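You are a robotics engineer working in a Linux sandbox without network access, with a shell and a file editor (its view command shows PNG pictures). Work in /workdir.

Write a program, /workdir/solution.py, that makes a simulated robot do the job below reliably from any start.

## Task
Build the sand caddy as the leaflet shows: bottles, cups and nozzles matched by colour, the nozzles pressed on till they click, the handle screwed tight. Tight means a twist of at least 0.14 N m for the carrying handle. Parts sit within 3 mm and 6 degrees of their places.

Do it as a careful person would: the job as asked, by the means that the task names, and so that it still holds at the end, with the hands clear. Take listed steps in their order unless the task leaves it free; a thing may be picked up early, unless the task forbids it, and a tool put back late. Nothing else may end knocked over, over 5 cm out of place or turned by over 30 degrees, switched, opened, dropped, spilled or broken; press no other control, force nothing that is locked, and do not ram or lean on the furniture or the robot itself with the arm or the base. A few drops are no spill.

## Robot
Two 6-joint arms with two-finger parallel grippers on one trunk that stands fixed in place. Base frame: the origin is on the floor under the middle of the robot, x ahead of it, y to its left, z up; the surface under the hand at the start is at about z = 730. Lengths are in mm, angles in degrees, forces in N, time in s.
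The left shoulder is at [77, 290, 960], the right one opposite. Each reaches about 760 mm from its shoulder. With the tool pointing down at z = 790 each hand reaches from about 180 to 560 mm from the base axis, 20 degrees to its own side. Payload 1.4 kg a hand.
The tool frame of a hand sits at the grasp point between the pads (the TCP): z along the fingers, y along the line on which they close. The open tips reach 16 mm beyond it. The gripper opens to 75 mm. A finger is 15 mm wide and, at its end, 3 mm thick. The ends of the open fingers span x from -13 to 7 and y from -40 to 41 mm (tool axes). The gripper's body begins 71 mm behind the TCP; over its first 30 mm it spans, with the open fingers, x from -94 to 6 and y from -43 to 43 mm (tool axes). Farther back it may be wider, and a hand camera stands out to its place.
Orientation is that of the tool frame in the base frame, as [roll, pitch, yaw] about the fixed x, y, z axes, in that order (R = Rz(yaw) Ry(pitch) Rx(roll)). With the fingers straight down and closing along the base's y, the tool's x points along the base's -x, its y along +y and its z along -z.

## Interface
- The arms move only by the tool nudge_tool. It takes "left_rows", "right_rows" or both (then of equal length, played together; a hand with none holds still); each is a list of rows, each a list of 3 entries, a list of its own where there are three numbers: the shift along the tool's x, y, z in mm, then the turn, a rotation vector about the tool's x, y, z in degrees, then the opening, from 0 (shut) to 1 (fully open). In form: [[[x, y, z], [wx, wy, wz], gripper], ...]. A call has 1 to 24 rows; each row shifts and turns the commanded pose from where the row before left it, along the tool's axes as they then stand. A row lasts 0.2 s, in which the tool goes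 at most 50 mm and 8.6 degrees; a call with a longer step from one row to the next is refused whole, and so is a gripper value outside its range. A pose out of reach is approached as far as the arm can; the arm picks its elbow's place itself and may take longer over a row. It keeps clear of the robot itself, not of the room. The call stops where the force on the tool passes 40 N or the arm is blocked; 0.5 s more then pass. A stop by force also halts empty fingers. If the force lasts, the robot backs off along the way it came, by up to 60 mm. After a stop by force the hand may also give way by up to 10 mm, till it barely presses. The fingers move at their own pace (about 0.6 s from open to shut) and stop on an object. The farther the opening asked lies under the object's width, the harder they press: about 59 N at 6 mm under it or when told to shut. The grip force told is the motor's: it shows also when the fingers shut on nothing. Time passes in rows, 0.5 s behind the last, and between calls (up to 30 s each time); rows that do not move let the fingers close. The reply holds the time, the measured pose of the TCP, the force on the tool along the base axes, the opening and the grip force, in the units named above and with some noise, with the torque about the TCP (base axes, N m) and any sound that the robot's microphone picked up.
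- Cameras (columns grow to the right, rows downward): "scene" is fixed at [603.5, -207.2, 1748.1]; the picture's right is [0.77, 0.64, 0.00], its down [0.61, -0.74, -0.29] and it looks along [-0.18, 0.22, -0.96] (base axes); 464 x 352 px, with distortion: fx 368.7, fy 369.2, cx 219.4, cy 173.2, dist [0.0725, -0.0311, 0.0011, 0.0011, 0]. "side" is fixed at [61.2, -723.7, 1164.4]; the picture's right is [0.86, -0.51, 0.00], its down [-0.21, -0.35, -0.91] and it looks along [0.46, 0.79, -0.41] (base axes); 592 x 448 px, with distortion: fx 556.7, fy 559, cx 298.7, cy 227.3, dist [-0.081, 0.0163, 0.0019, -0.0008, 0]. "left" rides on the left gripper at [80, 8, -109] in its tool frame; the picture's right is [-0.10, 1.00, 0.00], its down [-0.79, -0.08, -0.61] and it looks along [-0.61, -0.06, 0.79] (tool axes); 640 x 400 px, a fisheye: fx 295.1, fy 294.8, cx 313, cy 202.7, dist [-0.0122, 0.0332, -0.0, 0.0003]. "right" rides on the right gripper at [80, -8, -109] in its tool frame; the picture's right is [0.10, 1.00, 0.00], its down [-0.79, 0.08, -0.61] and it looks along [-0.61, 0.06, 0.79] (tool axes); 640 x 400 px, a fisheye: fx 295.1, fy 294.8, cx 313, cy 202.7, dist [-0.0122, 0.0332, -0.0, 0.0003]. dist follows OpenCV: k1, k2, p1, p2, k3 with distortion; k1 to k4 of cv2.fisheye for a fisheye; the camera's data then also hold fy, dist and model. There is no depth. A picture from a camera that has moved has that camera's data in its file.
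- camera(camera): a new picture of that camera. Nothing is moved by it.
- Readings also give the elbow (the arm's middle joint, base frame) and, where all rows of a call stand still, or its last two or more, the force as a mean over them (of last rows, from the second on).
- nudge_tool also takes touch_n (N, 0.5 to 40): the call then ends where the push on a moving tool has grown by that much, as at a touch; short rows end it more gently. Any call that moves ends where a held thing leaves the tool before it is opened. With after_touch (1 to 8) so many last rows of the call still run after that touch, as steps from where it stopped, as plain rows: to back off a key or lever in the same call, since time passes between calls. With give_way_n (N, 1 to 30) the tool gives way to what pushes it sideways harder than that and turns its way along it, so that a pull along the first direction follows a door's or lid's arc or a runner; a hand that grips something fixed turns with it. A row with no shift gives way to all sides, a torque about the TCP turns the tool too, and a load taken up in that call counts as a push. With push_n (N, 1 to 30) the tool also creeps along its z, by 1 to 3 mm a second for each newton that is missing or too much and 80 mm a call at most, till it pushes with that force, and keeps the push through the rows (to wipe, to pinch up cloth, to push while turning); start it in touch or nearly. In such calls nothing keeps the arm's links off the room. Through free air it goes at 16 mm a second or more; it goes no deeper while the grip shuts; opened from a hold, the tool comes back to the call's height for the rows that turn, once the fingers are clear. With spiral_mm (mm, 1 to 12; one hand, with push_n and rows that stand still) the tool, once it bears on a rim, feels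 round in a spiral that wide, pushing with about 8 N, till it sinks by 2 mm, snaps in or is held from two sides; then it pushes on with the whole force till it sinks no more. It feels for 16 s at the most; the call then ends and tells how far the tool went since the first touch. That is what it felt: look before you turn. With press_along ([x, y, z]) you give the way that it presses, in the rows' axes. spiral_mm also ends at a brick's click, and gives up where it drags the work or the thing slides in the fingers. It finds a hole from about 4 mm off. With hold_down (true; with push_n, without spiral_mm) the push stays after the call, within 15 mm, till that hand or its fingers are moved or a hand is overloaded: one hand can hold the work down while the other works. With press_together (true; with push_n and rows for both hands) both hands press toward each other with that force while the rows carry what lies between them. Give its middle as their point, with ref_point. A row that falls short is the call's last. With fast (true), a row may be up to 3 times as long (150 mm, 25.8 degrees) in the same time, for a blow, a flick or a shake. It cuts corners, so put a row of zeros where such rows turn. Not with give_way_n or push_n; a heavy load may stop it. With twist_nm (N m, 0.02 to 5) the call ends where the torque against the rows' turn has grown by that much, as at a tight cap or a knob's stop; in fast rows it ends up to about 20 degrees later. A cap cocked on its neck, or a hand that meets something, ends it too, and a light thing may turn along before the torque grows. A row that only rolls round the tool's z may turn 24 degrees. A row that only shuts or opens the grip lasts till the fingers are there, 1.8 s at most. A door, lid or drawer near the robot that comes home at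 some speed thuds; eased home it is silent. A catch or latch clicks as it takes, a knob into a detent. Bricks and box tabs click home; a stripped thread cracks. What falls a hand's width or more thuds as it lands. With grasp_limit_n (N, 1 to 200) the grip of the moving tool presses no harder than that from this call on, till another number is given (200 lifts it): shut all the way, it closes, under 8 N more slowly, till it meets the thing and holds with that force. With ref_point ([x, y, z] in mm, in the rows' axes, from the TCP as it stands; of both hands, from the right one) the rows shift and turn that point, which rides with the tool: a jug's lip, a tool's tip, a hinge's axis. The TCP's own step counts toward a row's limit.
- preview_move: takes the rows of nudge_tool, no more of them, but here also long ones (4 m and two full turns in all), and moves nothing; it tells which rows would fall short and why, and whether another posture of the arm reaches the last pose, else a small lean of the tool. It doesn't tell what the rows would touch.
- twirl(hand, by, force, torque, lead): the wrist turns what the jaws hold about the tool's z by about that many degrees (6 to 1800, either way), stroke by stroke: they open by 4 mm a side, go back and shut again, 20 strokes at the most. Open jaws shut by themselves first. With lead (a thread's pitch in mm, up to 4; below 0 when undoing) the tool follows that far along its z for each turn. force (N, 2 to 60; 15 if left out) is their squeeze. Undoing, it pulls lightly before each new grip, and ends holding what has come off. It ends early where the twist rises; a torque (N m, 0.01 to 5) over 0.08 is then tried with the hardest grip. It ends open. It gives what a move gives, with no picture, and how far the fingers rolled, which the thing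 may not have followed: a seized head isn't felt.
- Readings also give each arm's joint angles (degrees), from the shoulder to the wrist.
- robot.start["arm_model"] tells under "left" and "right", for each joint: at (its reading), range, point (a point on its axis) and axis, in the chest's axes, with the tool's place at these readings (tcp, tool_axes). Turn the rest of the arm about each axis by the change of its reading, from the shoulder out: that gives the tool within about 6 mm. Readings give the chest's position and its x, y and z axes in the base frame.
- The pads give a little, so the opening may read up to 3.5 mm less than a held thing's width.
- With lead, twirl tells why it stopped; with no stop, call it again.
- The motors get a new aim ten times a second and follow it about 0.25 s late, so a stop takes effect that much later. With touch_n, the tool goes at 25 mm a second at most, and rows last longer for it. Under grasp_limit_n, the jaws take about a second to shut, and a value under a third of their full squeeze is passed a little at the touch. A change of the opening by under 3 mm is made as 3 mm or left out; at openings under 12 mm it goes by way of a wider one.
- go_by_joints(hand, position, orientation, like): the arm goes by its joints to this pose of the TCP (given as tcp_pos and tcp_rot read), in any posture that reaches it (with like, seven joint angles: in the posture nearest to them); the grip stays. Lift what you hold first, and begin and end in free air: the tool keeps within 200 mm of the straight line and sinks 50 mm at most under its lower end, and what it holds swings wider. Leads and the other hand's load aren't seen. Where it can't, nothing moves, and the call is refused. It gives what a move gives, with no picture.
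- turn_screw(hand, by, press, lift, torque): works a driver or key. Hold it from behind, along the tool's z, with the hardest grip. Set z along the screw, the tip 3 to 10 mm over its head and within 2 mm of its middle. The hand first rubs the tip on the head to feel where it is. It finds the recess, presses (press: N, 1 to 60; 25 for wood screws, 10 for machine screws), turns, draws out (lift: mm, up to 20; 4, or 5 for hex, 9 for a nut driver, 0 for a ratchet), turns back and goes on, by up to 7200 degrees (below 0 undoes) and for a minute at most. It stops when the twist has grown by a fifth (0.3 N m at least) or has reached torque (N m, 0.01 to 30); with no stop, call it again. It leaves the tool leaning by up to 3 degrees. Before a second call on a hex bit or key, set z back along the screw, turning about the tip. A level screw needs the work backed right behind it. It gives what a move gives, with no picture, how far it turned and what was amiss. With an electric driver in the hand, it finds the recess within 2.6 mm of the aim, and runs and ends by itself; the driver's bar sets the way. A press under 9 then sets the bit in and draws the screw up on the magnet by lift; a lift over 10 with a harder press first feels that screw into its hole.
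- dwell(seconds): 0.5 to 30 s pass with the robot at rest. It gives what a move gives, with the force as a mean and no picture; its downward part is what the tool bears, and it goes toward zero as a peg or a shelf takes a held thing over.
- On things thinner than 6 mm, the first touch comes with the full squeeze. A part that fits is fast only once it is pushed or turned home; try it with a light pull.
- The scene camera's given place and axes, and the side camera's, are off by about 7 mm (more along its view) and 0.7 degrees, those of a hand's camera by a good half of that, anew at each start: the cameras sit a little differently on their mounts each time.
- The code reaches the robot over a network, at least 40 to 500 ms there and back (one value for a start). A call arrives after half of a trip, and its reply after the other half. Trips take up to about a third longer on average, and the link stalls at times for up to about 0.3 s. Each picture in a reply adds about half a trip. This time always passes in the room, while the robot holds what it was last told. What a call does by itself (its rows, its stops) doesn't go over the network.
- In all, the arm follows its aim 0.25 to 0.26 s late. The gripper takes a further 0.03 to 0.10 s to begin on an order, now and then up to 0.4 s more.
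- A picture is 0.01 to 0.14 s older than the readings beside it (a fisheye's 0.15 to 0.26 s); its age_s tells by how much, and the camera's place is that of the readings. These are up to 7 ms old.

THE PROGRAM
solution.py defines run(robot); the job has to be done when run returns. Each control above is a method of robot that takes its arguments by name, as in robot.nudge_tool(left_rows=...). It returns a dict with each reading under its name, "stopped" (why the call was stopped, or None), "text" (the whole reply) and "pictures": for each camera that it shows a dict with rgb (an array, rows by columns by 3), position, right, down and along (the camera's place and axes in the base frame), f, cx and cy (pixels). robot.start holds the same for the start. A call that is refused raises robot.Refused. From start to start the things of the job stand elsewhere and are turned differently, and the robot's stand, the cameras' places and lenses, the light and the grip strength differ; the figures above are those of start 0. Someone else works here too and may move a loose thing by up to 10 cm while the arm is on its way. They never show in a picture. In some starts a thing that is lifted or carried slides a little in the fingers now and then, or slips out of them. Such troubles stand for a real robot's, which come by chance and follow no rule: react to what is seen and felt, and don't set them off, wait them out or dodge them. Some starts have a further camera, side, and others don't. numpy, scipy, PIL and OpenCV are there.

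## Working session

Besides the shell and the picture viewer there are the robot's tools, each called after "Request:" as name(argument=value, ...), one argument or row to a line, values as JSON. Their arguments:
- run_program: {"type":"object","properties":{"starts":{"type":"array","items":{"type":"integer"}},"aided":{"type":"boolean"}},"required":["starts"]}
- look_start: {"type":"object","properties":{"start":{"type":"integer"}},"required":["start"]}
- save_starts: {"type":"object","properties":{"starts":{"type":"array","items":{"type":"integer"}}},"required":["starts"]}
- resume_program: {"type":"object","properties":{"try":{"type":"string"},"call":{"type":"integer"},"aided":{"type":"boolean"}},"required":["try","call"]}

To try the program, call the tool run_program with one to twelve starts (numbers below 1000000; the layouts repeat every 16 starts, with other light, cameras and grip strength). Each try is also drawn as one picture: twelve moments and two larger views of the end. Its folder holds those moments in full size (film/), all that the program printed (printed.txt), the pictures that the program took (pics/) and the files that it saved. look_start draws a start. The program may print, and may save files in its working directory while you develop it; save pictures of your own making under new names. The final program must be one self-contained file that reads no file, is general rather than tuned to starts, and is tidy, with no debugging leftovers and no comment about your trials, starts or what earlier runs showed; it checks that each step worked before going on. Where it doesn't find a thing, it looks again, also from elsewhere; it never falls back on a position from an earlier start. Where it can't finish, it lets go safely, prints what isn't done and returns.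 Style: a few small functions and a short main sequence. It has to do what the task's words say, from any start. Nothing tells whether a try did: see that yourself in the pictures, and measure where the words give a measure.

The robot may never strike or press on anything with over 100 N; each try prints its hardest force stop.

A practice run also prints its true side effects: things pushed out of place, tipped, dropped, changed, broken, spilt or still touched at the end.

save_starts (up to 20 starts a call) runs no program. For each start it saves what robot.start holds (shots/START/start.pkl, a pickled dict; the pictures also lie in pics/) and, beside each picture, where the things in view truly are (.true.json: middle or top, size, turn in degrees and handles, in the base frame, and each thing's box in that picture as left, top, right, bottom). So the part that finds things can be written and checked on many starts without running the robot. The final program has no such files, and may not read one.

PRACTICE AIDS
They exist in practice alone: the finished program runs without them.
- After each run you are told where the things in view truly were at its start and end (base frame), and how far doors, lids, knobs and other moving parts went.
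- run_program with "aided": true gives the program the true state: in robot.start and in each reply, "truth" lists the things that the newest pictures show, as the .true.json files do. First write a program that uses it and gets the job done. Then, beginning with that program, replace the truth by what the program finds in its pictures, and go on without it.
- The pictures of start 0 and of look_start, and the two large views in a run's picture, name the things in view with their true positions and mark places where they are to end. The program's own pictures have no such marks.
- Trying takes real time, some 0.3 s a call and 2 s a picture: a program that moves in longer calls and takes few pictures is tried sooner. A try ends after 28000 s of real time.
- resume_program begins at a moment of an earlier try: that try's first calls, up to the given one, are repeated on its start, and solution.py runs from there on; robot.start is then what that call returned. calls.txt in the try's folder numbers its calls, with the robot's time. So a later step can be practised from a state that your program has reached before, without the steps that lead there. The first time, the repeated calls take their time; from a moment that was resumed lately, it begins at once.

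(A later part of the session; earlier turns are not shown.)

```bash
cd /workdir; for d in runs/025*; do echo $d; grep 'PRINT\|!!' $d/dev.txt | grep -v 'heard: snap' | cut -c1-200; done
```

```text
runs/025_start10
PRINT Stopped: the blue bottle is nowhere to be seen. Not put on: purple bottle, blue bottle, green bottle, yellow bottle, red bottle, purple nozzle, blue nozzle, green nozzle, yellow nozzle, red nozz
runs/025_start11
PRINT Trying again: the purple nozzle doesn't click
PRINT Trying again: the purple nozzle doesn't click
PRINT Trying again: the purple nozzle doesn't go in
PRINT Trying again: the purple nozzle doesn't click
PRINT Trying again: the purple nozzle doesn't click
PRINT Stopped: the purple nozzle could not be put on. Not put on: purple nozzle, blue nozzle, green nozzle, yellow nozzle, red nozzle, handle
runs/025_start4
PRINT Trying again: the right hand finds no pose that it can reach
PRINT Trying again: the right hand finds no pose that it can reach
PRINT Trying again: the right hand finds no pose that it can reach
PRINT Trying again: the right hand finds no pose that it can reach
PRINT Trying again: the right hand finds no pose that it can reach
PRINT Stopped: the handle could not be put on. Not put on: handle
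runs/025_start5
PRINT The sand caddy is built.
runs/025_start6
   !! 1 go_by_joints None ['head pan, tilt: [3.4, 60.8]']
   !! 2 nudge_tool None ['head pan, tilt: [3.4, 60.8]']
   !! 3 go_by_joints None ['head pan, tilt: [3.4, 60.8]']
   !! 4 nudge_tool None ['head pan, tilt: [3.4, 60.8]']
   !! 5 nudge_tool None ['head pan, tilt: [3.4, 60.8]']
   !! 7 nudge_tool None ['head pan, tilt: [3.4, 60.8]']
   !! 8 nudge_tool None ['head pan, tilt: [3.4, 60.8]']
   !! 10 nudge_tool None ['head pan, tilt: [3.4, 60.8]']
   !! 12 nudge_tool None ['head pan, tilt: [3.4, 60.8]']
   !! 14 nudge_tool None ['head pan, tilt: [3.4, 60.8]']
   !! 16 nudge_tool None ['head pan, tilt: [3.4, 60.8]']
   !! 19 nudge_tool None ['head pan, tilt: [3.4, 60.8]']
   !! 21 nudge_tool None ['head pan, tilt: [3.4, 60.8]']
   !! 22 nudge_tool None ['head pan, tilt: [3.4, 60.8]']
   !! 24 nudge_tool None ['head pan, tilt: [3.4, 60.8]']
   !! 26 nudge_tool None ['head pan, tilt: [3.4, 60.8]']
   !! 28 nudge_tool None ['head pan, tilt: [3.4, 60.8]']
   !! 30 nudge_tool None ['head pan, tilt: [3.4, 60.8]']
   !! 32 nudge_tool None ['head pan, tilt: [3.4, 60.8]']
   !! 34 nudge_tool None ['head pan, tilt: [3.4, 60.8]']
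   !! 36 nudge_tool None ['head pan, tilt: [3.4, 60.8]']
   !! 38 nudge_tool None ['head pan, tilt: [3.4, 60.8]']
   !! 40 nudge_tool None ['head pan, tilt: [3.4, 60.8]']
   !! 42 nudge_tool None ['head pan, tilt: [3.4, 60.8]']
   !! 43 go_by_joints None ['head pan, tilt: [3.4, 60.8]']
   !! 44 nudge_tool None ['head pan, tilt: [3.4, 60.8]']
   !! 45 nudge_tool None ['head pan, tilt: [3.4, 60.8]']
   !! 46 nudge_tool None ['head pan, tilt: [3.4, 60.8]']
   !! 48 nudge_tool None ['head pan, tilt: [3.4, 60.8]']
   !! 49 nudge_tool None ['head pan, tilt: [3.4, 60.8]']
   !! 51 nudge_tool None ['head pan, tilt: [3.4, 60.8]']
   !! 53 nudge_tool None ['head pan, tilt: [3.4, 60.8]']
   !! 55 nudge_tool None ['head pan, tilt: [3.4, 60.8]']
   !! 57 nudge_tool None ['head pan, tilt: [3.4, 60.8]']
   !! 59 nudge_tool None ['head pan, tilt: [3.4, 60.8]']
   !! 60 nudge_tool None ['head pan, tilt: [3.4, 60.8]']
   !! 62 nudge_tool None ['head pan, tilt: [3.4, 60.8]']
   !! 64 nudge_tool None ['head pan, tilt: [3.4, 60.8]']
   !! 66 nudge_tool None ['head pan, tilt: [3.4, 60.8]']
   !! 69 nudge_tool None ['head pan, tilt: [3.4, 60.8]']
   !! 71 nudge_tool None ['head pan, tilt: [3.4, 60.8]']
   !! 72 nudge_tool None ['head pan, tilt: [3.4, 60.8]']
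   !! 73 nudge_tool None ['head pan, tilt: [3.4, 60.8]']
   !! 75 nudge_tool None ['head pan, tilt: [3.4, 60.8]']
   !! 77 nudge_tool None ['head pan, tilt: [3.4, 60.8]']
   !! 79 nudge_tool None ['head pan, tilt: [3.4, 60.8]']
   !! 80 nudge_tool None ['head pan, tilt: [3.4, 60.8]']
   !! 81 nudge_tool None ['head pan, tilt: [3.4, 60.8]']
   !! 82 nudge_tool None ['head pan, tilt: [3.4, 60.8]']
   !! 83 nudge_tool None ['head pan, tilt: [3.4, 60.8]']
   !! 84 nudge_tool None ['head pan, tilt: [3.4, 60.8]']
   !! 85 nudge_tool None ['head pan, tilt: [3.4, 60.8]']
   !! 86 nudge_tool None ['head pan, tilt: [3.4, 60.8]']
   !! 87 nudge_tool None ['head pan, tilt: [3.4, 60.8]']
   !! 88 nudge_tool None ['head pan, tilt: [3.4, 60.8]']
   !! 89 nudge_tool None ['head pan, tilt: [3.4, 60.8]']
   !! 92 nudge_tool None ['head pan, tilt: [3.4, 60.8]']
   !! 94 nudge_tool None ['head pan, tilt: [3.4, 60.8]']
   !! 95 nudge_tool None ['head pan, tilt: [3.4, 60.8]']
   !! 96 nudge_tool None ['head pan, tilt: [3.4, 60.8]']
   !! 97 nudge_tool None ['head pan, tilt: [3.4, 60.8]']
   !! 99 nudge_tool None ['head pan, tilt: [3.4, 60.8]']
   !! 101 nudge_tool None ['head pan, tilt: [3.4, 60.8]']
   !! 103 nudge_tool None ['head pan, tilt: [3.4, 60.8]']
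   !! 104 nudge_tool None ['head pan, tilt: [3.4, 60.8]']
   !! 105 nudge_tool None ['head pan, tilt: [3.4, 60.8]']
   !! 106 nudge_tool None ['head pan, tilt: [3.4, 60.8]']
   !! 107 nudge_tool None ['head pan, tilt: [3.4, 60.8]']
   !! 108 nudge_tool None ['head pan, tilt: [3.4, 60.8]']
   !! 109 nudge_tool None ['head pan, tilt: [3.4, 60.8]']
   !! 110 nudge_tool None ['head pan, tilt: [3.4, 60.8]']
   !! 111 nudge_tool None ['head pan, tilt: [3.4, 60.8]']
   !! 112 nudge_tool None ['head pan, tilt: [3.4, 60.8]']
   !! 113 nudge_tool None ['head pan, tilt: [3.4, 60.8]']
   !! 114 nudge_tool None ['head pan, tilt: [3.4, 60.8]']
   !! 115 nudge_tool None ['head pan, tilt: [3.4, 60.8]']
   !! 116 nudge_tool None ['head pan, tilt: [3.4, 60.8]']
   !! 117 nudge_tool None ['head pan, tilt: [3.4, 60.8]']
   !! 118 nudge_tool None ['head pan, tilt: [3.4, 60.8]']
   !! 119 nudge_tool None ['head pan, tilt: [3.4, 60.8]']
   !! 122 nudge_tool None ['head pan, tilt: [3.4, 60.8]']
   !! 124 nudge_tool None ['head pan, tilt: [3.4, 60.8]']
   !! 125 nudge_tool None ['head pan, tilt: [3.4, 60.8]']
   !! 126 nudge_tool None ['head pan, tilt: [3.4, 60.8]']
   !! 128 nudge_tool None ['head pan, tilt: [3.4, 60.8]']
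   !! 130 nudge_tool None ['head pan, tilt: [3.4, 60.8]']
   !! 132 nudge_tool None ['head pan, tilt: [3.4, 60.8]']
   !! 133 nudge_tool None ['head pan, tilt: [3.4, 60.8]']
   !! 134 nudge_tool None ['head pan, tilt: [3.4, 60.8]']
   !! 135 nudge_tool None ['head pan, tilt: [3.4, 60.8]']
   !! 136 nudge_tool None ['head pan, tilt: [3.4, 60.8]']
   !! 137 nudge_tool None ['head pan, tilt: [3.4, 60.8]']
   !! 138 nudge_tool None ['head pan, tilt: [3.4, 60.8]']
   !! 139 nudge_tool None ['head pan, tilt: [3.4, 60.8]']
   !! 140 nudge_tool None ['head pan, tilt: [3.4, 60.8]']
   !! 141 nudge_tool None ['head pan, tilt: [3.4, 60.8]']
   !! 142 nudge_tool None ['head pan, tilt: [3.4, 60.8]']
   !! 143 nudge_tool None ['head pan, tilt: [3.4, 60.8]']
   !! 144 nudge_tool None ['head pan, tilt: [3.4, 60.8]']
   !! 145 nudge_tool None ['head pan, tilt: [3.4, 60.8]']
   !! 146 nudge_tool None ['head pan, tilt: [3.4, 60.8]']
   !! 147 nudge_tool None ['head pan, tilt: [3.4, 60.8]']
   !! 150 nudge_tool None ['head pan, tilt: [3.4, 60.8]']
   !! 152 nudge_tool None ['head pan, tilt: [3.4, 60.8]']
   !! 153 nudge_tool None ['head pan, tilt: [3.4, 60.8]']
   !! 154 nudge_tool None ['head pan, tilt: [3.4, 60.8]']
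   !! 156 nudge_tool None ['head pan, tilt: [3.4, 60.8]']
   !! 158 nudge_tool None ['head pan, tilt: [3.4, 60.8]']
   !! 160 nudge_tool None ['head pan, tilt: [3.4, 60.8]']
   !! 161 nudge_tool None ['head pan, tilt: [3.4, 60.8]']
   !! 162 nudge_tool None ['head pan, tilt: [3.4, 60.8]']
   !! 163 nudge_tool None ['head pan, tilt: [3.4, 60.8]']
   !! 164 nudge_tool None ['head pan, tilt: [3.4, 60.8]']
   !! 165 nudge_tool None ['head pan, tilt: [3.4, 60.8]']
   !! 166 nudge_tool None ['head pan, tilt: [3.4, 60.8]']
   !! 167 nudge_tool None ['head pan, tilt: [3.4, 60.8]']
   !! 168 nudge_tool None ['head pan, tilt: [3.4, 60.8]']
   !! 169 nudge_tool None ['head pan, tilt: [3.4, 60.8]']
   !! 170 nudge_tool None ['head pan, tilt: [3.4, 60.8]']
   !! 171 nudge_tool None ['head pan, tilt: [3.4, 60.8]']
   !! 172 nudge_tool None ['head pan, tilt: [3.4, 60.8]']
   !! 173 nudge_tool None ['head pan, tilt: [3.4, 60.8]']
   !! 174 nudge_tool None ['head pan, tilt: [3.4, 60.8]']
   !! 177 nudge_tool None ['head pan, tilt: [3.4, 60.8]']
   !! 179 nudge_tool None ['head pan, tilt: [3.4, 60.8]']
   !! 180 nudge_tool None ['head pan, tilt: [3.4, 60.8]']
   !! 181 nudge_tool None ['head pan, tilt: [3.4, 60.8]']
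   !! 183 nudge_tool None ['head pan, tilt: [3.4, 60.8]']
   !! 185 nudge_tool None ['head pan, tilt: [3.4, 60.8]']
   !! 187 nudge_tool None ['head pan, tilt: [3.4, 60.8]']
   !! 188 nudge_tool None ['head pan, tilt: [3.4, 60.8]']
   !! 189 nudge_tool None ['head pan, tilt: [3.4, 60.8]']
   !! 190 nudge_tool None ['head pan, tilt: [3.4, 60.8]']
   !! 191 nudge_tool None ['head pan, tilt: [3.4, 60.8]']
   !! 192 nudge_tool None ['head pan, tilt: [3.4, 60.8]']
   !! 193 nudge_tool None ['head pan, tilt: [3.4, 60.8]']
   !! 194 nudge_tool None ['head pan, tilt: [3.4, 60.8]']
   !! 195 nudge_tool None ['head pan, tilt: [3.4, 60.8]']
   !! 196 nudge_tool None ['head pan, tilt: [3.4, 60.8]']
   !! 197 nudge_tool None ['head pan, tilt: [3.4, 60.8]']
   !! 198 nudge_tool None ['head pan, tilt: [3.4, 60.8]']
   !! 199 nudge_tool None ['head pan, tilt: [3.4, 60.8]']
   !! 200 nudge_tool None ['head pan, tilt: [3.4, 60.8]']
   !! 201 nudge_tool None ['head pan, tilt: [3.4, 60.8]']
   !! 202 nudge_tool None ['head pan, tilt: [3.4, 60.8]']
   !! 204 nudge_tool None ['head pan, tilt: [3.4, 60.8]']
   !! 205 nudge_tool None ['head pan, tilt: [3.4, 60.8]']
   !! 207 nudge_tool None ['head pan, tilt: [3.4, 60.8]']
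   !! 210 nudge_tool None ['head pan, tilt: [3.4, 60.8]']
   !! 212 nudge_tool None ['head pan, tilt: [3.4, 60.8]']
   !! 213 nudge_tool None ['head pan, tilt: [3.4, 60.8]']
   !! 214 nudge_tool None ['head pan, tilt: [3.4, 60.8]']
   !! 216 nudge_tool None ['head pan, tilt: [3.4, 60.8]']
   !! 218 nudge_tool None ['head pan, tilt: [3.4, 60.8]']
   !! 220 nudge_tool None ['head pan, tilt: [3.4, 60.8]']
   !! 221 nudge_tool None ['head pan, tilt: [3.4, 60.8]']
   !! 222 nudge_tool None ['head pan, tilt: [3.4, 60.8]']
   !! 223 nudge_tool None ['head pan, tilt: [3.4, 60.8]']
   !! 224 nudge_tool None ['head pan, tilt: [3.4, 60.8]']
   !! 225 nudge_tool None ['head pan, tilt: [3.4, 60.8]']
   !! 226 nudge_tool None ['head pan, tilt: [3.4, 60.8]']
   !! 227 nudge_tool None ['head pan, tilt: [3.4, 60.8]']
   !! 228 nudge_tool None ['head pan, tilt: [3.4, 60.8]']
   !! 229 nudge_tool None ['head pan, tilt: [3.4, 60.8]']
   !! 230 nudge_tool None ['head pan, tilt: [3.4, 60.8]']
   !! 231 nudge_tool None ['head pan, tilt: [3.4, 60.8]']
   !! 232 nudge_tool None ['head pan, tilt: [3.4, 60.8]']
   !! 234 nudge_tool None ['head pan, tilt: [3.4, 60.8]']
   !! 235 nudge_tool None ['head pan, tilt: [3.4, 60.8]']
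   !! 236 nudge_tool None ['head pan, tilt: [3.4, 60.8]']
   !! 239 nudge_tool None ['head pan, tilt: [3.4, 60.8]']
   !! 241 nudge_tool None ['head pan, tilt: [3.4, 60.8]']
   !! 242 nudge_tool None ['head pan, tilt: [3.4, 60.8]']
   !! 243 nudge_tool None ['head pan, tilt: [3.4, 60.8]']
   !! 244 nudge_tool None ['head pan, tilt: [3.4, 60.8]']
   !! 246 nudge_tool None ['head pan, tilt: [3.4, 60.8]']
   !! 248 nudge_tool None ['head pan, tilt: [3.4, 60.8]']
   !! 250 nudge_tool None ['head pan, tilt: [3.4, 60.8]']
   !! 251 nudge_tool None ['head pan, tilt: [3.4, 60.8]']
   !! 252 nudge_tool None ['head pan, tilt: [3.4, 60.8]']
   !! 253 nudge_tool None ['head pan, tilt: [3.4, 60.8]']
   !! 254 nudge_tool None ['head pan, tilt: [3.4, 60.8]']
   !! 255 nudge_tool None ['head pan, tilt: [3.4, 60.8]']
   !! 256 nudge_tool None ['head pan, tilt: [3.4, 60.8]']
   !! 257 nudge_tool None ['head pan, tilt: [3.4, 60.8]']
   !! 258 nudge_tool None ['head pan, tilt: [3.4, 60.8]']
   !! 259 nudge_tool None ['head pan, tilt: [3.4, 60.8]']
   !! 260 nudge_tool None ['head pan, tilt: [3.4, 60.8]']
   !! 261 nudge_tool None ['head pan, tilt: [3.4, 60.8]']
   !! 262 nudge_tool None ['head pan, tilt: [3.4, 60.8]']
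   !! 263 nudge_tool None ['head pan, tilt: [3.4, 60.8]']
   !! 264 nudge_tool None ['head pan, tilt: [3.4, 60.8]']
   !! 265 nudge_tool None ['head pan, tilt: [3.4, 60.8]']
   !! 266 nudge_tool None ['head pan, tilt: [3.4, 60.8]']
   !! 267 nudge_tool None ['head pan, tilt: [3.4, 60.8]']
   !! 268 nudge_tool None ['head pan, tilt: [3.4, 60.8]']
   !! 270 nudge_tool None ['head pan, tilt: [3.4, 60.8]']
   !! 271 nudge_tool None ['head pan, tilt: [3.4, 60.8]']
   !! 272 nudge_tool None ['head pan, tilt: [3.4, 60.8]']
   !! 275 nudge_tool None ['head pan, tilt: [3.4, 60.8]']
   !! 277 nudge_tool None ['head pan, tilt: [3.4, 60.8]']
   !! 278 nudge_tool None ['head pan, tilt: [3.4, 60.8]']
   !! 279 nudge_tool None ['head pan, tilt: [3.4, 60.8]']
   !! 280 nudge_tool None ['head pan, tilt: [3.4, 60.8]']
   !! 282 nudge_tool None ['head pan, tilt: [3.4, 60.8]']
   !! 284 nudge_tool None ['head pan, tilt: [3.4, 60.8]']
   !! 286 nudge_tool None ['head pan, tilt: [3.4, 60.8]']
   !! 287 nudge_tool None ['head pan, tilt: [3.4, 60.8]']
   !! 288 nudge_tool None ['head pan, tilt: [3.4, 60.8]']
   !! 289 nudge_tool None ['head pan, tilt: [3.4, 60.8]']
   !! 290 nudge_tool None ['head pan, tilt: [3.4, 60.8]']
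   !! 291 nudge_tool None ['head pan, tilt: [3.4, 60.8]']
   !! 292 nudge_tool None ['head pan, tilt: [3.4, 60.8]']
   !! 293 nudge_tool None ['head pan, tilt: [3.4, 60.8]']
   !! 294 nudge_tool None ['head pan, tilt: [3.4, 60.8]']
   !! 295 nudge_tool None ['head pan, tilt: [3.4, 60.8]']
   !! 296 nudge_tool None ['head pan, tilt: [3.4, 60.8]']
   !! 297 nudge_tool None ['head pan, tilt: [3.4, 60.8]']
   !! 299 nudge_tool None ['head pan, tilt: [3.4, 60.8]']
   !! 300 nudge_tool None ['head pan, tilt: [3.4, 60.8]']
   !! 301 nudge_tool None ['head pan, tilt: [3.4, 60.8]']
   !! 304 nudge_tool None ['head pan, tilt: [3.4, 60.8]']
   !! 306 nudge_tool None ['head pan, tilt: [3.4, 60.8]']
   !! 307 nudge_tool None ['head pan, tilt: [3.4, 60.8]']
   !! 308 nudge_tool None ['head pan, tilt: [3.4, 60.8]']
   !! 309 nudge_tool None ['head pan, tilt: [3.4, 60.8]']
   !! 310 nudge_tool None ['head pan, tilt: [3.4, 60.8]']
   !! 312 nudge_tool None ['head pan, tilt: [3.4, 60.8]']
   !! 314 nudge_tool None ['head pan, tilt: [3.4, 60.8]']
   !! 316 nudge_tool None ['head pan, tilt: [3.4, 60.8]']
   !! 317 nudge_tool None ['head pan, tilt: [3.4, 60.8]']
   !! 318 nudge_tool None ['head pan, tilt: [3.4, 60.8]']
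   !! 319 nudge_tool None ['head pan, tilt: [3.4, 60.8]']
   !! 320 nudge_tool None ['head pan, tilt: [3.4, 60.8]']
   !! 321 nudge_tool None ['head pan, tilt: [3.4, 60.8]']
   !! 322 nudge_tool None ['head pan, tilt: [3.4, 60.8]']
   !! 323 nudge_tool None ['head pan, tilt: [3.4, 60.8]']
   !! 324 nudge_tool None ['head pan, tilt: [3.4, 60.8]']
   !! 325 nudge_tool None ['head pan, tilt: [3.4, 60.8]']
   !! 326 nudge_tool None ['head pan, tilt: [3.4, 60.8]']
   !! 327 nudge_tool None ['head pan, tilt: [3.4, 60.8]']
   !! 328 nudge_tool None ['head pan, tilt: [3.4, 60.8]']
   !! 329 nudge_tool None ['head pan, tilt: [3.4, 60.8]']
   !! 331 nudge_tool None ['head pan, tilt: [3.4, 60.8]']
   !! 332 nudge_tool None ['head pan, tilt: [3.4, 60.8]']
   !! 333 nudge_tool None ['head pan, tilt: [3.4, 60.8]']
   !! 336 nudge_tool None ['head pan, tilt: [3.4, 60.8]']
   !! 338 nudge_tool None ['head pan, tilt: [3.4, 60.8]']
   !! 339 nudge_tool None ['head pan, tilt: [3.4, 60.8]']
   !! 340 nudge_tool None ['head pan, tilt: [3.4, 60.8]']
   !! 341 nudge_tool None ['head pan, tilt: [3.4, 60.8]']
   !! 343 nudge_tool None ['head pan, tilt: [3.4, 60.8]']
   !! 345 nudge_tool None ['head pan, tilt: [3.4, 60.8]']
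   !! 347 nudge_tool None ['head pan, tilt: [3.4, 60.8]']
   !! 348 nudge_tool None ['head pan, tilt: [3.4, 60.8]']
   !! 349 nudge_tool None ['head pan, tilt: [3.4, 60.8]']
   !! 350 nudge_tool None ['head pan, tilt: [3.4, 60.8]']
   !! 351 nudge_tool None ['head pan, tilt: [3.4, 60.8]']
   !! 352 nudge_tool None ['head pan, tilt: [3.4, 60.8]']
   !! 353 nudge_tool None ['head pan, tilt: [3.4, 60.8]']
   !! 354 nudge_tool None ['head pan, tilt: [3.4, 60.8]']
   !! 355 nudge_tool None ['head pan, tilt: [3.4, 60.8]']
   !! 356 nudge_tool None ['head pan, tilt: [3.4, 60.8]']
   !! 357 nudge_tool None ['head pan, tilt: [3.4, 60.8]']
   !! 358 nudge_tool None ['head pan, tilt: [3.4, 60.8]']
   !! 359 nudge_tool None ['head pan, tilt: [3.4, 60.8]']
   !! 360 nudge_tool None ['head pan, tilt: [3.4, 60.8]']
   !! 361 nudge_tool None ['head pan, tilt: [3.4, 60.8]']
   !! 362 nudge_tool None ['head pan, tilt: [3.4, 60.8]']
   !! 363 nudge_tool None ['head pan, tilt: [3.4, 60.8]']
   !! 364 nudge_tool None ['head pan, tilt: [3.4, 60.8]']
   !! 365 nudge_tool None ['head pan, tilt: [3.4, 60.8]']
   !! 366 nudge_tool None ['head pan, tilt: [3.4, 60.8]']
   !! 367 nudge_tool None ['head pan, tilt: [3.4, 60.8]']
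   !! 368 nudge_tool None ['head pan, tilt: [3.4, 60.8]']
   !! 369 nudge_tool None ['head pan, tilt: [3.4, 60.8]']
   !! 370 nudge_tool None ['head pan, tilt: [3.4, 60.8]']
   !! 371 nudge_tool None ['head pan, tilt: [3.4, 60.8]']
   !! 373 nudge_tool None ['head pan, tilt: [3.4, 60.8]']
   !! 374 nudge_tool None ['head pan, tilt: [3.4, 60.8]']
   !! 375 nudge_tool None ['head pan, tilt: [3.4, 60.8]']
   !! 378 nudge_tool None ['head pan, tilt: [3.4, 60.8]']
   !! 380 nudge_tool None ['head pan, tilt: [3.4, 60.8]']
   !! 381 nudge_tool None ['head pan, tilt: [3.4, 60.8]']
   !! 382 nudge_tool None ['head pan, tilt: [3.4, 60.8]']
   !! 384 nudge_tool None ['head pan, tilt: [3.4, 60.8]']
   !! 386 nudge_tool None ['head pan, tilt: [3.4, 60.8]']
   !! 388 nudge_tool None ['head pan, tilt: [3.4, 60.8]']
   !! 389 nudge_tool None ['head pan, tilt: [3.4, 60.8]']
   !! 390 nudge_tool None ['head pan, tilt: [3.4, 60.8]']
   !! 391 nudge_tool None ['head pan, tilt: [3.4, 60.8]']
   !! 392 nudge_tool None ['head pan, tilt: [3.4, 60.8]']
   !! 393 nudge_tool None ['head pan, tilt: [3.4, 60.8]']
   !! 394 nudge_tool None ['head pan, tilt: [3.4, 60.8]']
   !! 395 nudge_tool None ['head pan, tilt: [3.4, 60.8]']
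   !! 396 nudge_tool None ['head pan, tilt: [3.4, 60.8]']
   !! 397 nudge_tool None ['head pan, tilt: [3.4, 60.8]']
   !! 398 nudge_tool None ['head pan, tilt: [3.4, 60.8]']
   !! 399 nudge_tool None ['head pan, tilt: [3.4, 60.8]']
   !! 400 nudge_tool None ['head pan, tilt: [3.4, 60.8]']
   !! 401 nudge_tool None ['head pan, tilt: [3.4, 60.8]']
   !! 402 nudge_tool None ['head pan, tilt: [3.4, 60.8]']
   !! 403 nudge_tool None ['head pan, tilt: [3.4, 60.8]']
   !! 404 nudge_tool None ['head pan, tilt: [3.4, 60.8]']
   !! 405 nudge_tool None ['head pan, tilt: [3.4, 60.8]']
   !! 406 nudge_tool None ['head pan, tilt: [3.4, 60.8]']
   !! 407 nudge_tool None ['head pan, tilt: [3.4, 60.8]']
   !! 408 nudge_tool None ['head pan, tilt: [3.4, 60.8]']
   !! 409 nudge_tool None ['head pan, tilt: [3.4, 60.8]']
   !! 410 nudge_tool None ['head pan, tilt: [3.4, 60.8]']
   !! 411 nudge_tool None ['head pan, tilt: [3.4, 60.8]']
   !! 412 nudge_tool None ['head pan, tilt: [3.4, 60.8]']
   !! 413 nudge_tool None ['head pan, tilt: [3.4, 60.8]']
   !! 414 nudge_tool None ['head pan, tilt: [3.4, 60.8]']
   !! 415 nudge_tool None ['head pan, tilt: [3.4, 60.8]']
   !! 416 nudge_tool None ['head pan, tilt: [3.4, 60.8]']
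   !! 417 nudge_tool None ['head pan, tilt: [3.4, 60.8]']
   !! 418 nudge_tool None ['head pan, tilt: [3.4, 60.8]']
   !! 419 nudge_tool None ['head pan, tilt: [3.4, 60.8]']
   !! 420 nudge_tool None ['head pan, tilt: [3.4, 60.8]']
   !! 421 nudge_tool None ['head pan, tilt: [3.4, 60.8]']
   !! 422 nudge_tool None ['head pan, tilt: [3.4, 60.8]']
   !! 423 nudge_tool None ['head pan, tilt: [3.4, 60.8]']
   !! 424 nudge_tool None ['head pan, tilt: [3.4, 60.8]']
   !! 425 nudge_tool None ['head pan, tilt: [3.4, 60.8]']
   !! 426 nudge_tool None ['head pan, tilt: [3.4, 60.8]']
   !! 427 nudge_tool None ['head pan, tilt: [3.4, 60.8]']
   !! 428 nudge_tool None ['head pan, tilt: [3.4, 60.8]']
   !! 429 nudge_tool None ['head pan, tilt: [3.4, 60.8]']
   !! 430 nudge_tool None ['head pan, tilt: [3.4, 60.8]']
   !! 431 nudge_tool None ['head pan, tilt: [3.4, 60.8]']
   !! 432 nudge_tool None ['head pan, tilt: [3.4, 60.8]']
   !! 433 nudge_tool None ['head pan, tilt: [3.4, 60.8]']
   !! 434 nudge_tool None ['head pan, tilt: [3.4, 60.8]']
   !! 435 nudge_tool None ['head pan, tilt: [3.4, 60.8]']
   !! 436 nudge_tool None ['head pan, tilt: [3.4, 60.8]']
   !! 437 nudge_tool None ['head pan, tilt: [3.4, 60.8]']
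   !! 438 nudge_tool None ['head pan, tilt: [3.4, 60.8]']
   !! 439 nudge_tool None ['head pan, tilt: [3.4, 60.8]']
   !! 440 nudge_tool None ['head pan, tilt: [3.4, 60.8]']
   !! 441 nudge_tool None ['head pan, tilt: [3.4, 60.8]']
   !! 442 nudge_tool None ['head pan, tilt: [3.4, 60.8]']
   !! 443 nudge_tool None ['head pan, tilt: [3.4, 60.8]']
   !! 444 nudge_tool None ['head pan, tilt: [3.4, 60.8]']
   !! 445 nudge_tool None ['head pan, tilt: [3.4, 60.8]']
   !! 446 nudge_tool None ['head pan, tilt: [3.4, 60.8]']
   !! 447 nudge_tool None ['head pan, tilt: [3.4, 60.8]']
   !! 448 nudge_tool None ['head pan, tilt: [3.4, 60.8]']
   !! 449 nudge_tool None ['head pan, tilt: [3.4, 60.8]']
   !! 450 nudge_tool None ['head pan, tilt: [3.4, 60.8]']
   !! 451 nudge_tool None ['head pan, tilt: [3.4, 60.8]']
   !! 452 nudge_tool None ['head pan, tilt: [3.4, 60.8]']
   !! 453 nudge_tool None ['head pan, tilt: [3.4, 60.8]']
   !! 454 nudge_tool None ['head pan, tilt: [3.4, 60.8]']
   !! 455 nudge_tool None ['head pan, tilt: [3.4, 60.8]']
   !! 456 nudge_tool None ['head pan, tilt: [3.4, 60.8]']
   !! 457 nudge_tool None ['head pan, tilt: [3.4, 60.8]']
   !! 458 nudge_tool None ['head pan, tilt: [3.4, 60.8]']
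   !! 459 nudge_tool None ['head pan, tilt: [3.4, 60.8]']
   !! 460 nudge_tool None ['head pan, tilt: [3.4, 60.8]']
   !! 461 nudge_tool None ['head pan, tilt: [3.4, 60.8]']
   !! 462 nudge_tool None ['head pan, tilt: [3.4, 60.8]']
   !! 463 nudge_tool None ['head pan, tilt: [3.4, 60.8]']
   !! 464 nudge_tool None ['head pan, tilt: [3.4, 60.8]']
   !! 465 nudge_tool None ['head pan, tilt: [3.4, 60.8]']
   !! 466 nudge_tool None ['head pan, tilt: [3.4, 60.8]']
   !! 467 nudge_tool None ['head pan, tilt: [3.4, 60.8]']
   !! 468 nudge_tool None ['head pan, tilt: [3.4, 60.8]']
   !! 469 nudge_tool None ['head pan, tilt: [3.4, 60.8]']
   !! 470 nudge_tool None ['head pan, tilt: [3.4, 60.8]']
   !! 471 nudge_tool None ['head pan, tilt: [3.4, 60.8]']
   !! 472 nudge_tool None ['head pan, tilt: [3.4, 60.8]']
   !! 473 nudge_tool None ['head pan, tilt: [3.4, 60.8]']
   !! 474 nudge_tool None ['head pan, tilt: [3.4, 60.8]']
   !! 475 nudge_tool None ['head pan, tilt: [3.4, 60.8]']
   !! 476 nudge_tool None ['head pan, tilt: [3.4, 60.8]']
   !! 477 nudge_tool None ['head pan, tilt: [3.4, 60.8]']
   !! 478 nudge_tool None ['head pan, tilt: [3.4, 60.8]']
   !! 479 nudge_tool None ['head pan, tilt: [3.4, 60.8]']
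   !! 480 nudge_tool None ['head pan, tilt: [3.4, 60.8]']
   !! 481 nudge_tool None ['head pan, tilt: [3.4, 60.8]']
   !! 482 nudge_tool None ['head pan, tilt: [3.4, 60.8]']
   !! 483 nudge_tool None ['head pan, tilt: [3.4, 60.8]']
   !! 484 nudge_tool None ['head pan, tilt: [3.4, 60.8]']
   !! 485 nudge_tool None ['head pan, tilt: [3.4, 60.8]']
   !! 486 nudge_tool None ['head pan, tilt: [3.4, 60.8]']
   !! 487 nudge_tool None ['head pan, tilt: [3.4, 60.8]']
   !! 488 nudge_tool None ['head pan, tilt: [3.4, 60.8]']
   !! 489 nudge_tool None ['head pan, tilt: [3.4, 60.8]']
   !! 490 nudge_tool None ['head pan, tilt: [3.4, 60.8]']
   !! 491 nudge_tool None ['head pan, tilt: [3.4, 60.8]']
   !! 492 nudge_tool None ['head pan, tilt: [3.4, 60.8]']
   !! 493 nudge_tool None ['head pan, tilt: [3.4, 60.8]']
   !! 494 nudge_tool None ['head pan, tilt: [3.4, 60.8]']
   !! 495 nudge_tool None ['head pan, tilt: [3.4, 60.8]']
   !! 496 nudge_tool None ['head pan, tilt: [3.4, 60.8]']
   !! 498 nudge_tool None ['head pan, tilt: [3.4, 60.8]']
PRINT The sand caddy is built.
runs/025_start7
PRINT Stopped: the blue bottle is nowhere to be seen. Not put on: purple bottle, blue bottle, green bottle, yellow bottle, red bottle, purple nozzle, blue nozzle, green nozzle, yellow nozzle, red nozz
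runs/025_start8
   !! 42 nudge_tool None ["left hand out of reach, approached as far as the arm can: row 2 (row 2: the arm would meet the robot's body; short by 8.0 mm and 0.0 degrees)"]
   !! 51 nudge_tool None ["left hand out of reach, approached as far as the arm can: row 1 (row 1: the arm would meet the robot's body; short by 6.0 mm and 1.0 degrees)"]
   !! 62 nudge_tool None ["left hand out of reach, approached as far as the arm can: row 2 (row 2: the arm would meet the robot's body; short by 6.0 mm and 1.0 degrees)"]
PRINT The sand caddy is built.
runs/025_start9
PRINT The sand caddy is built.
```

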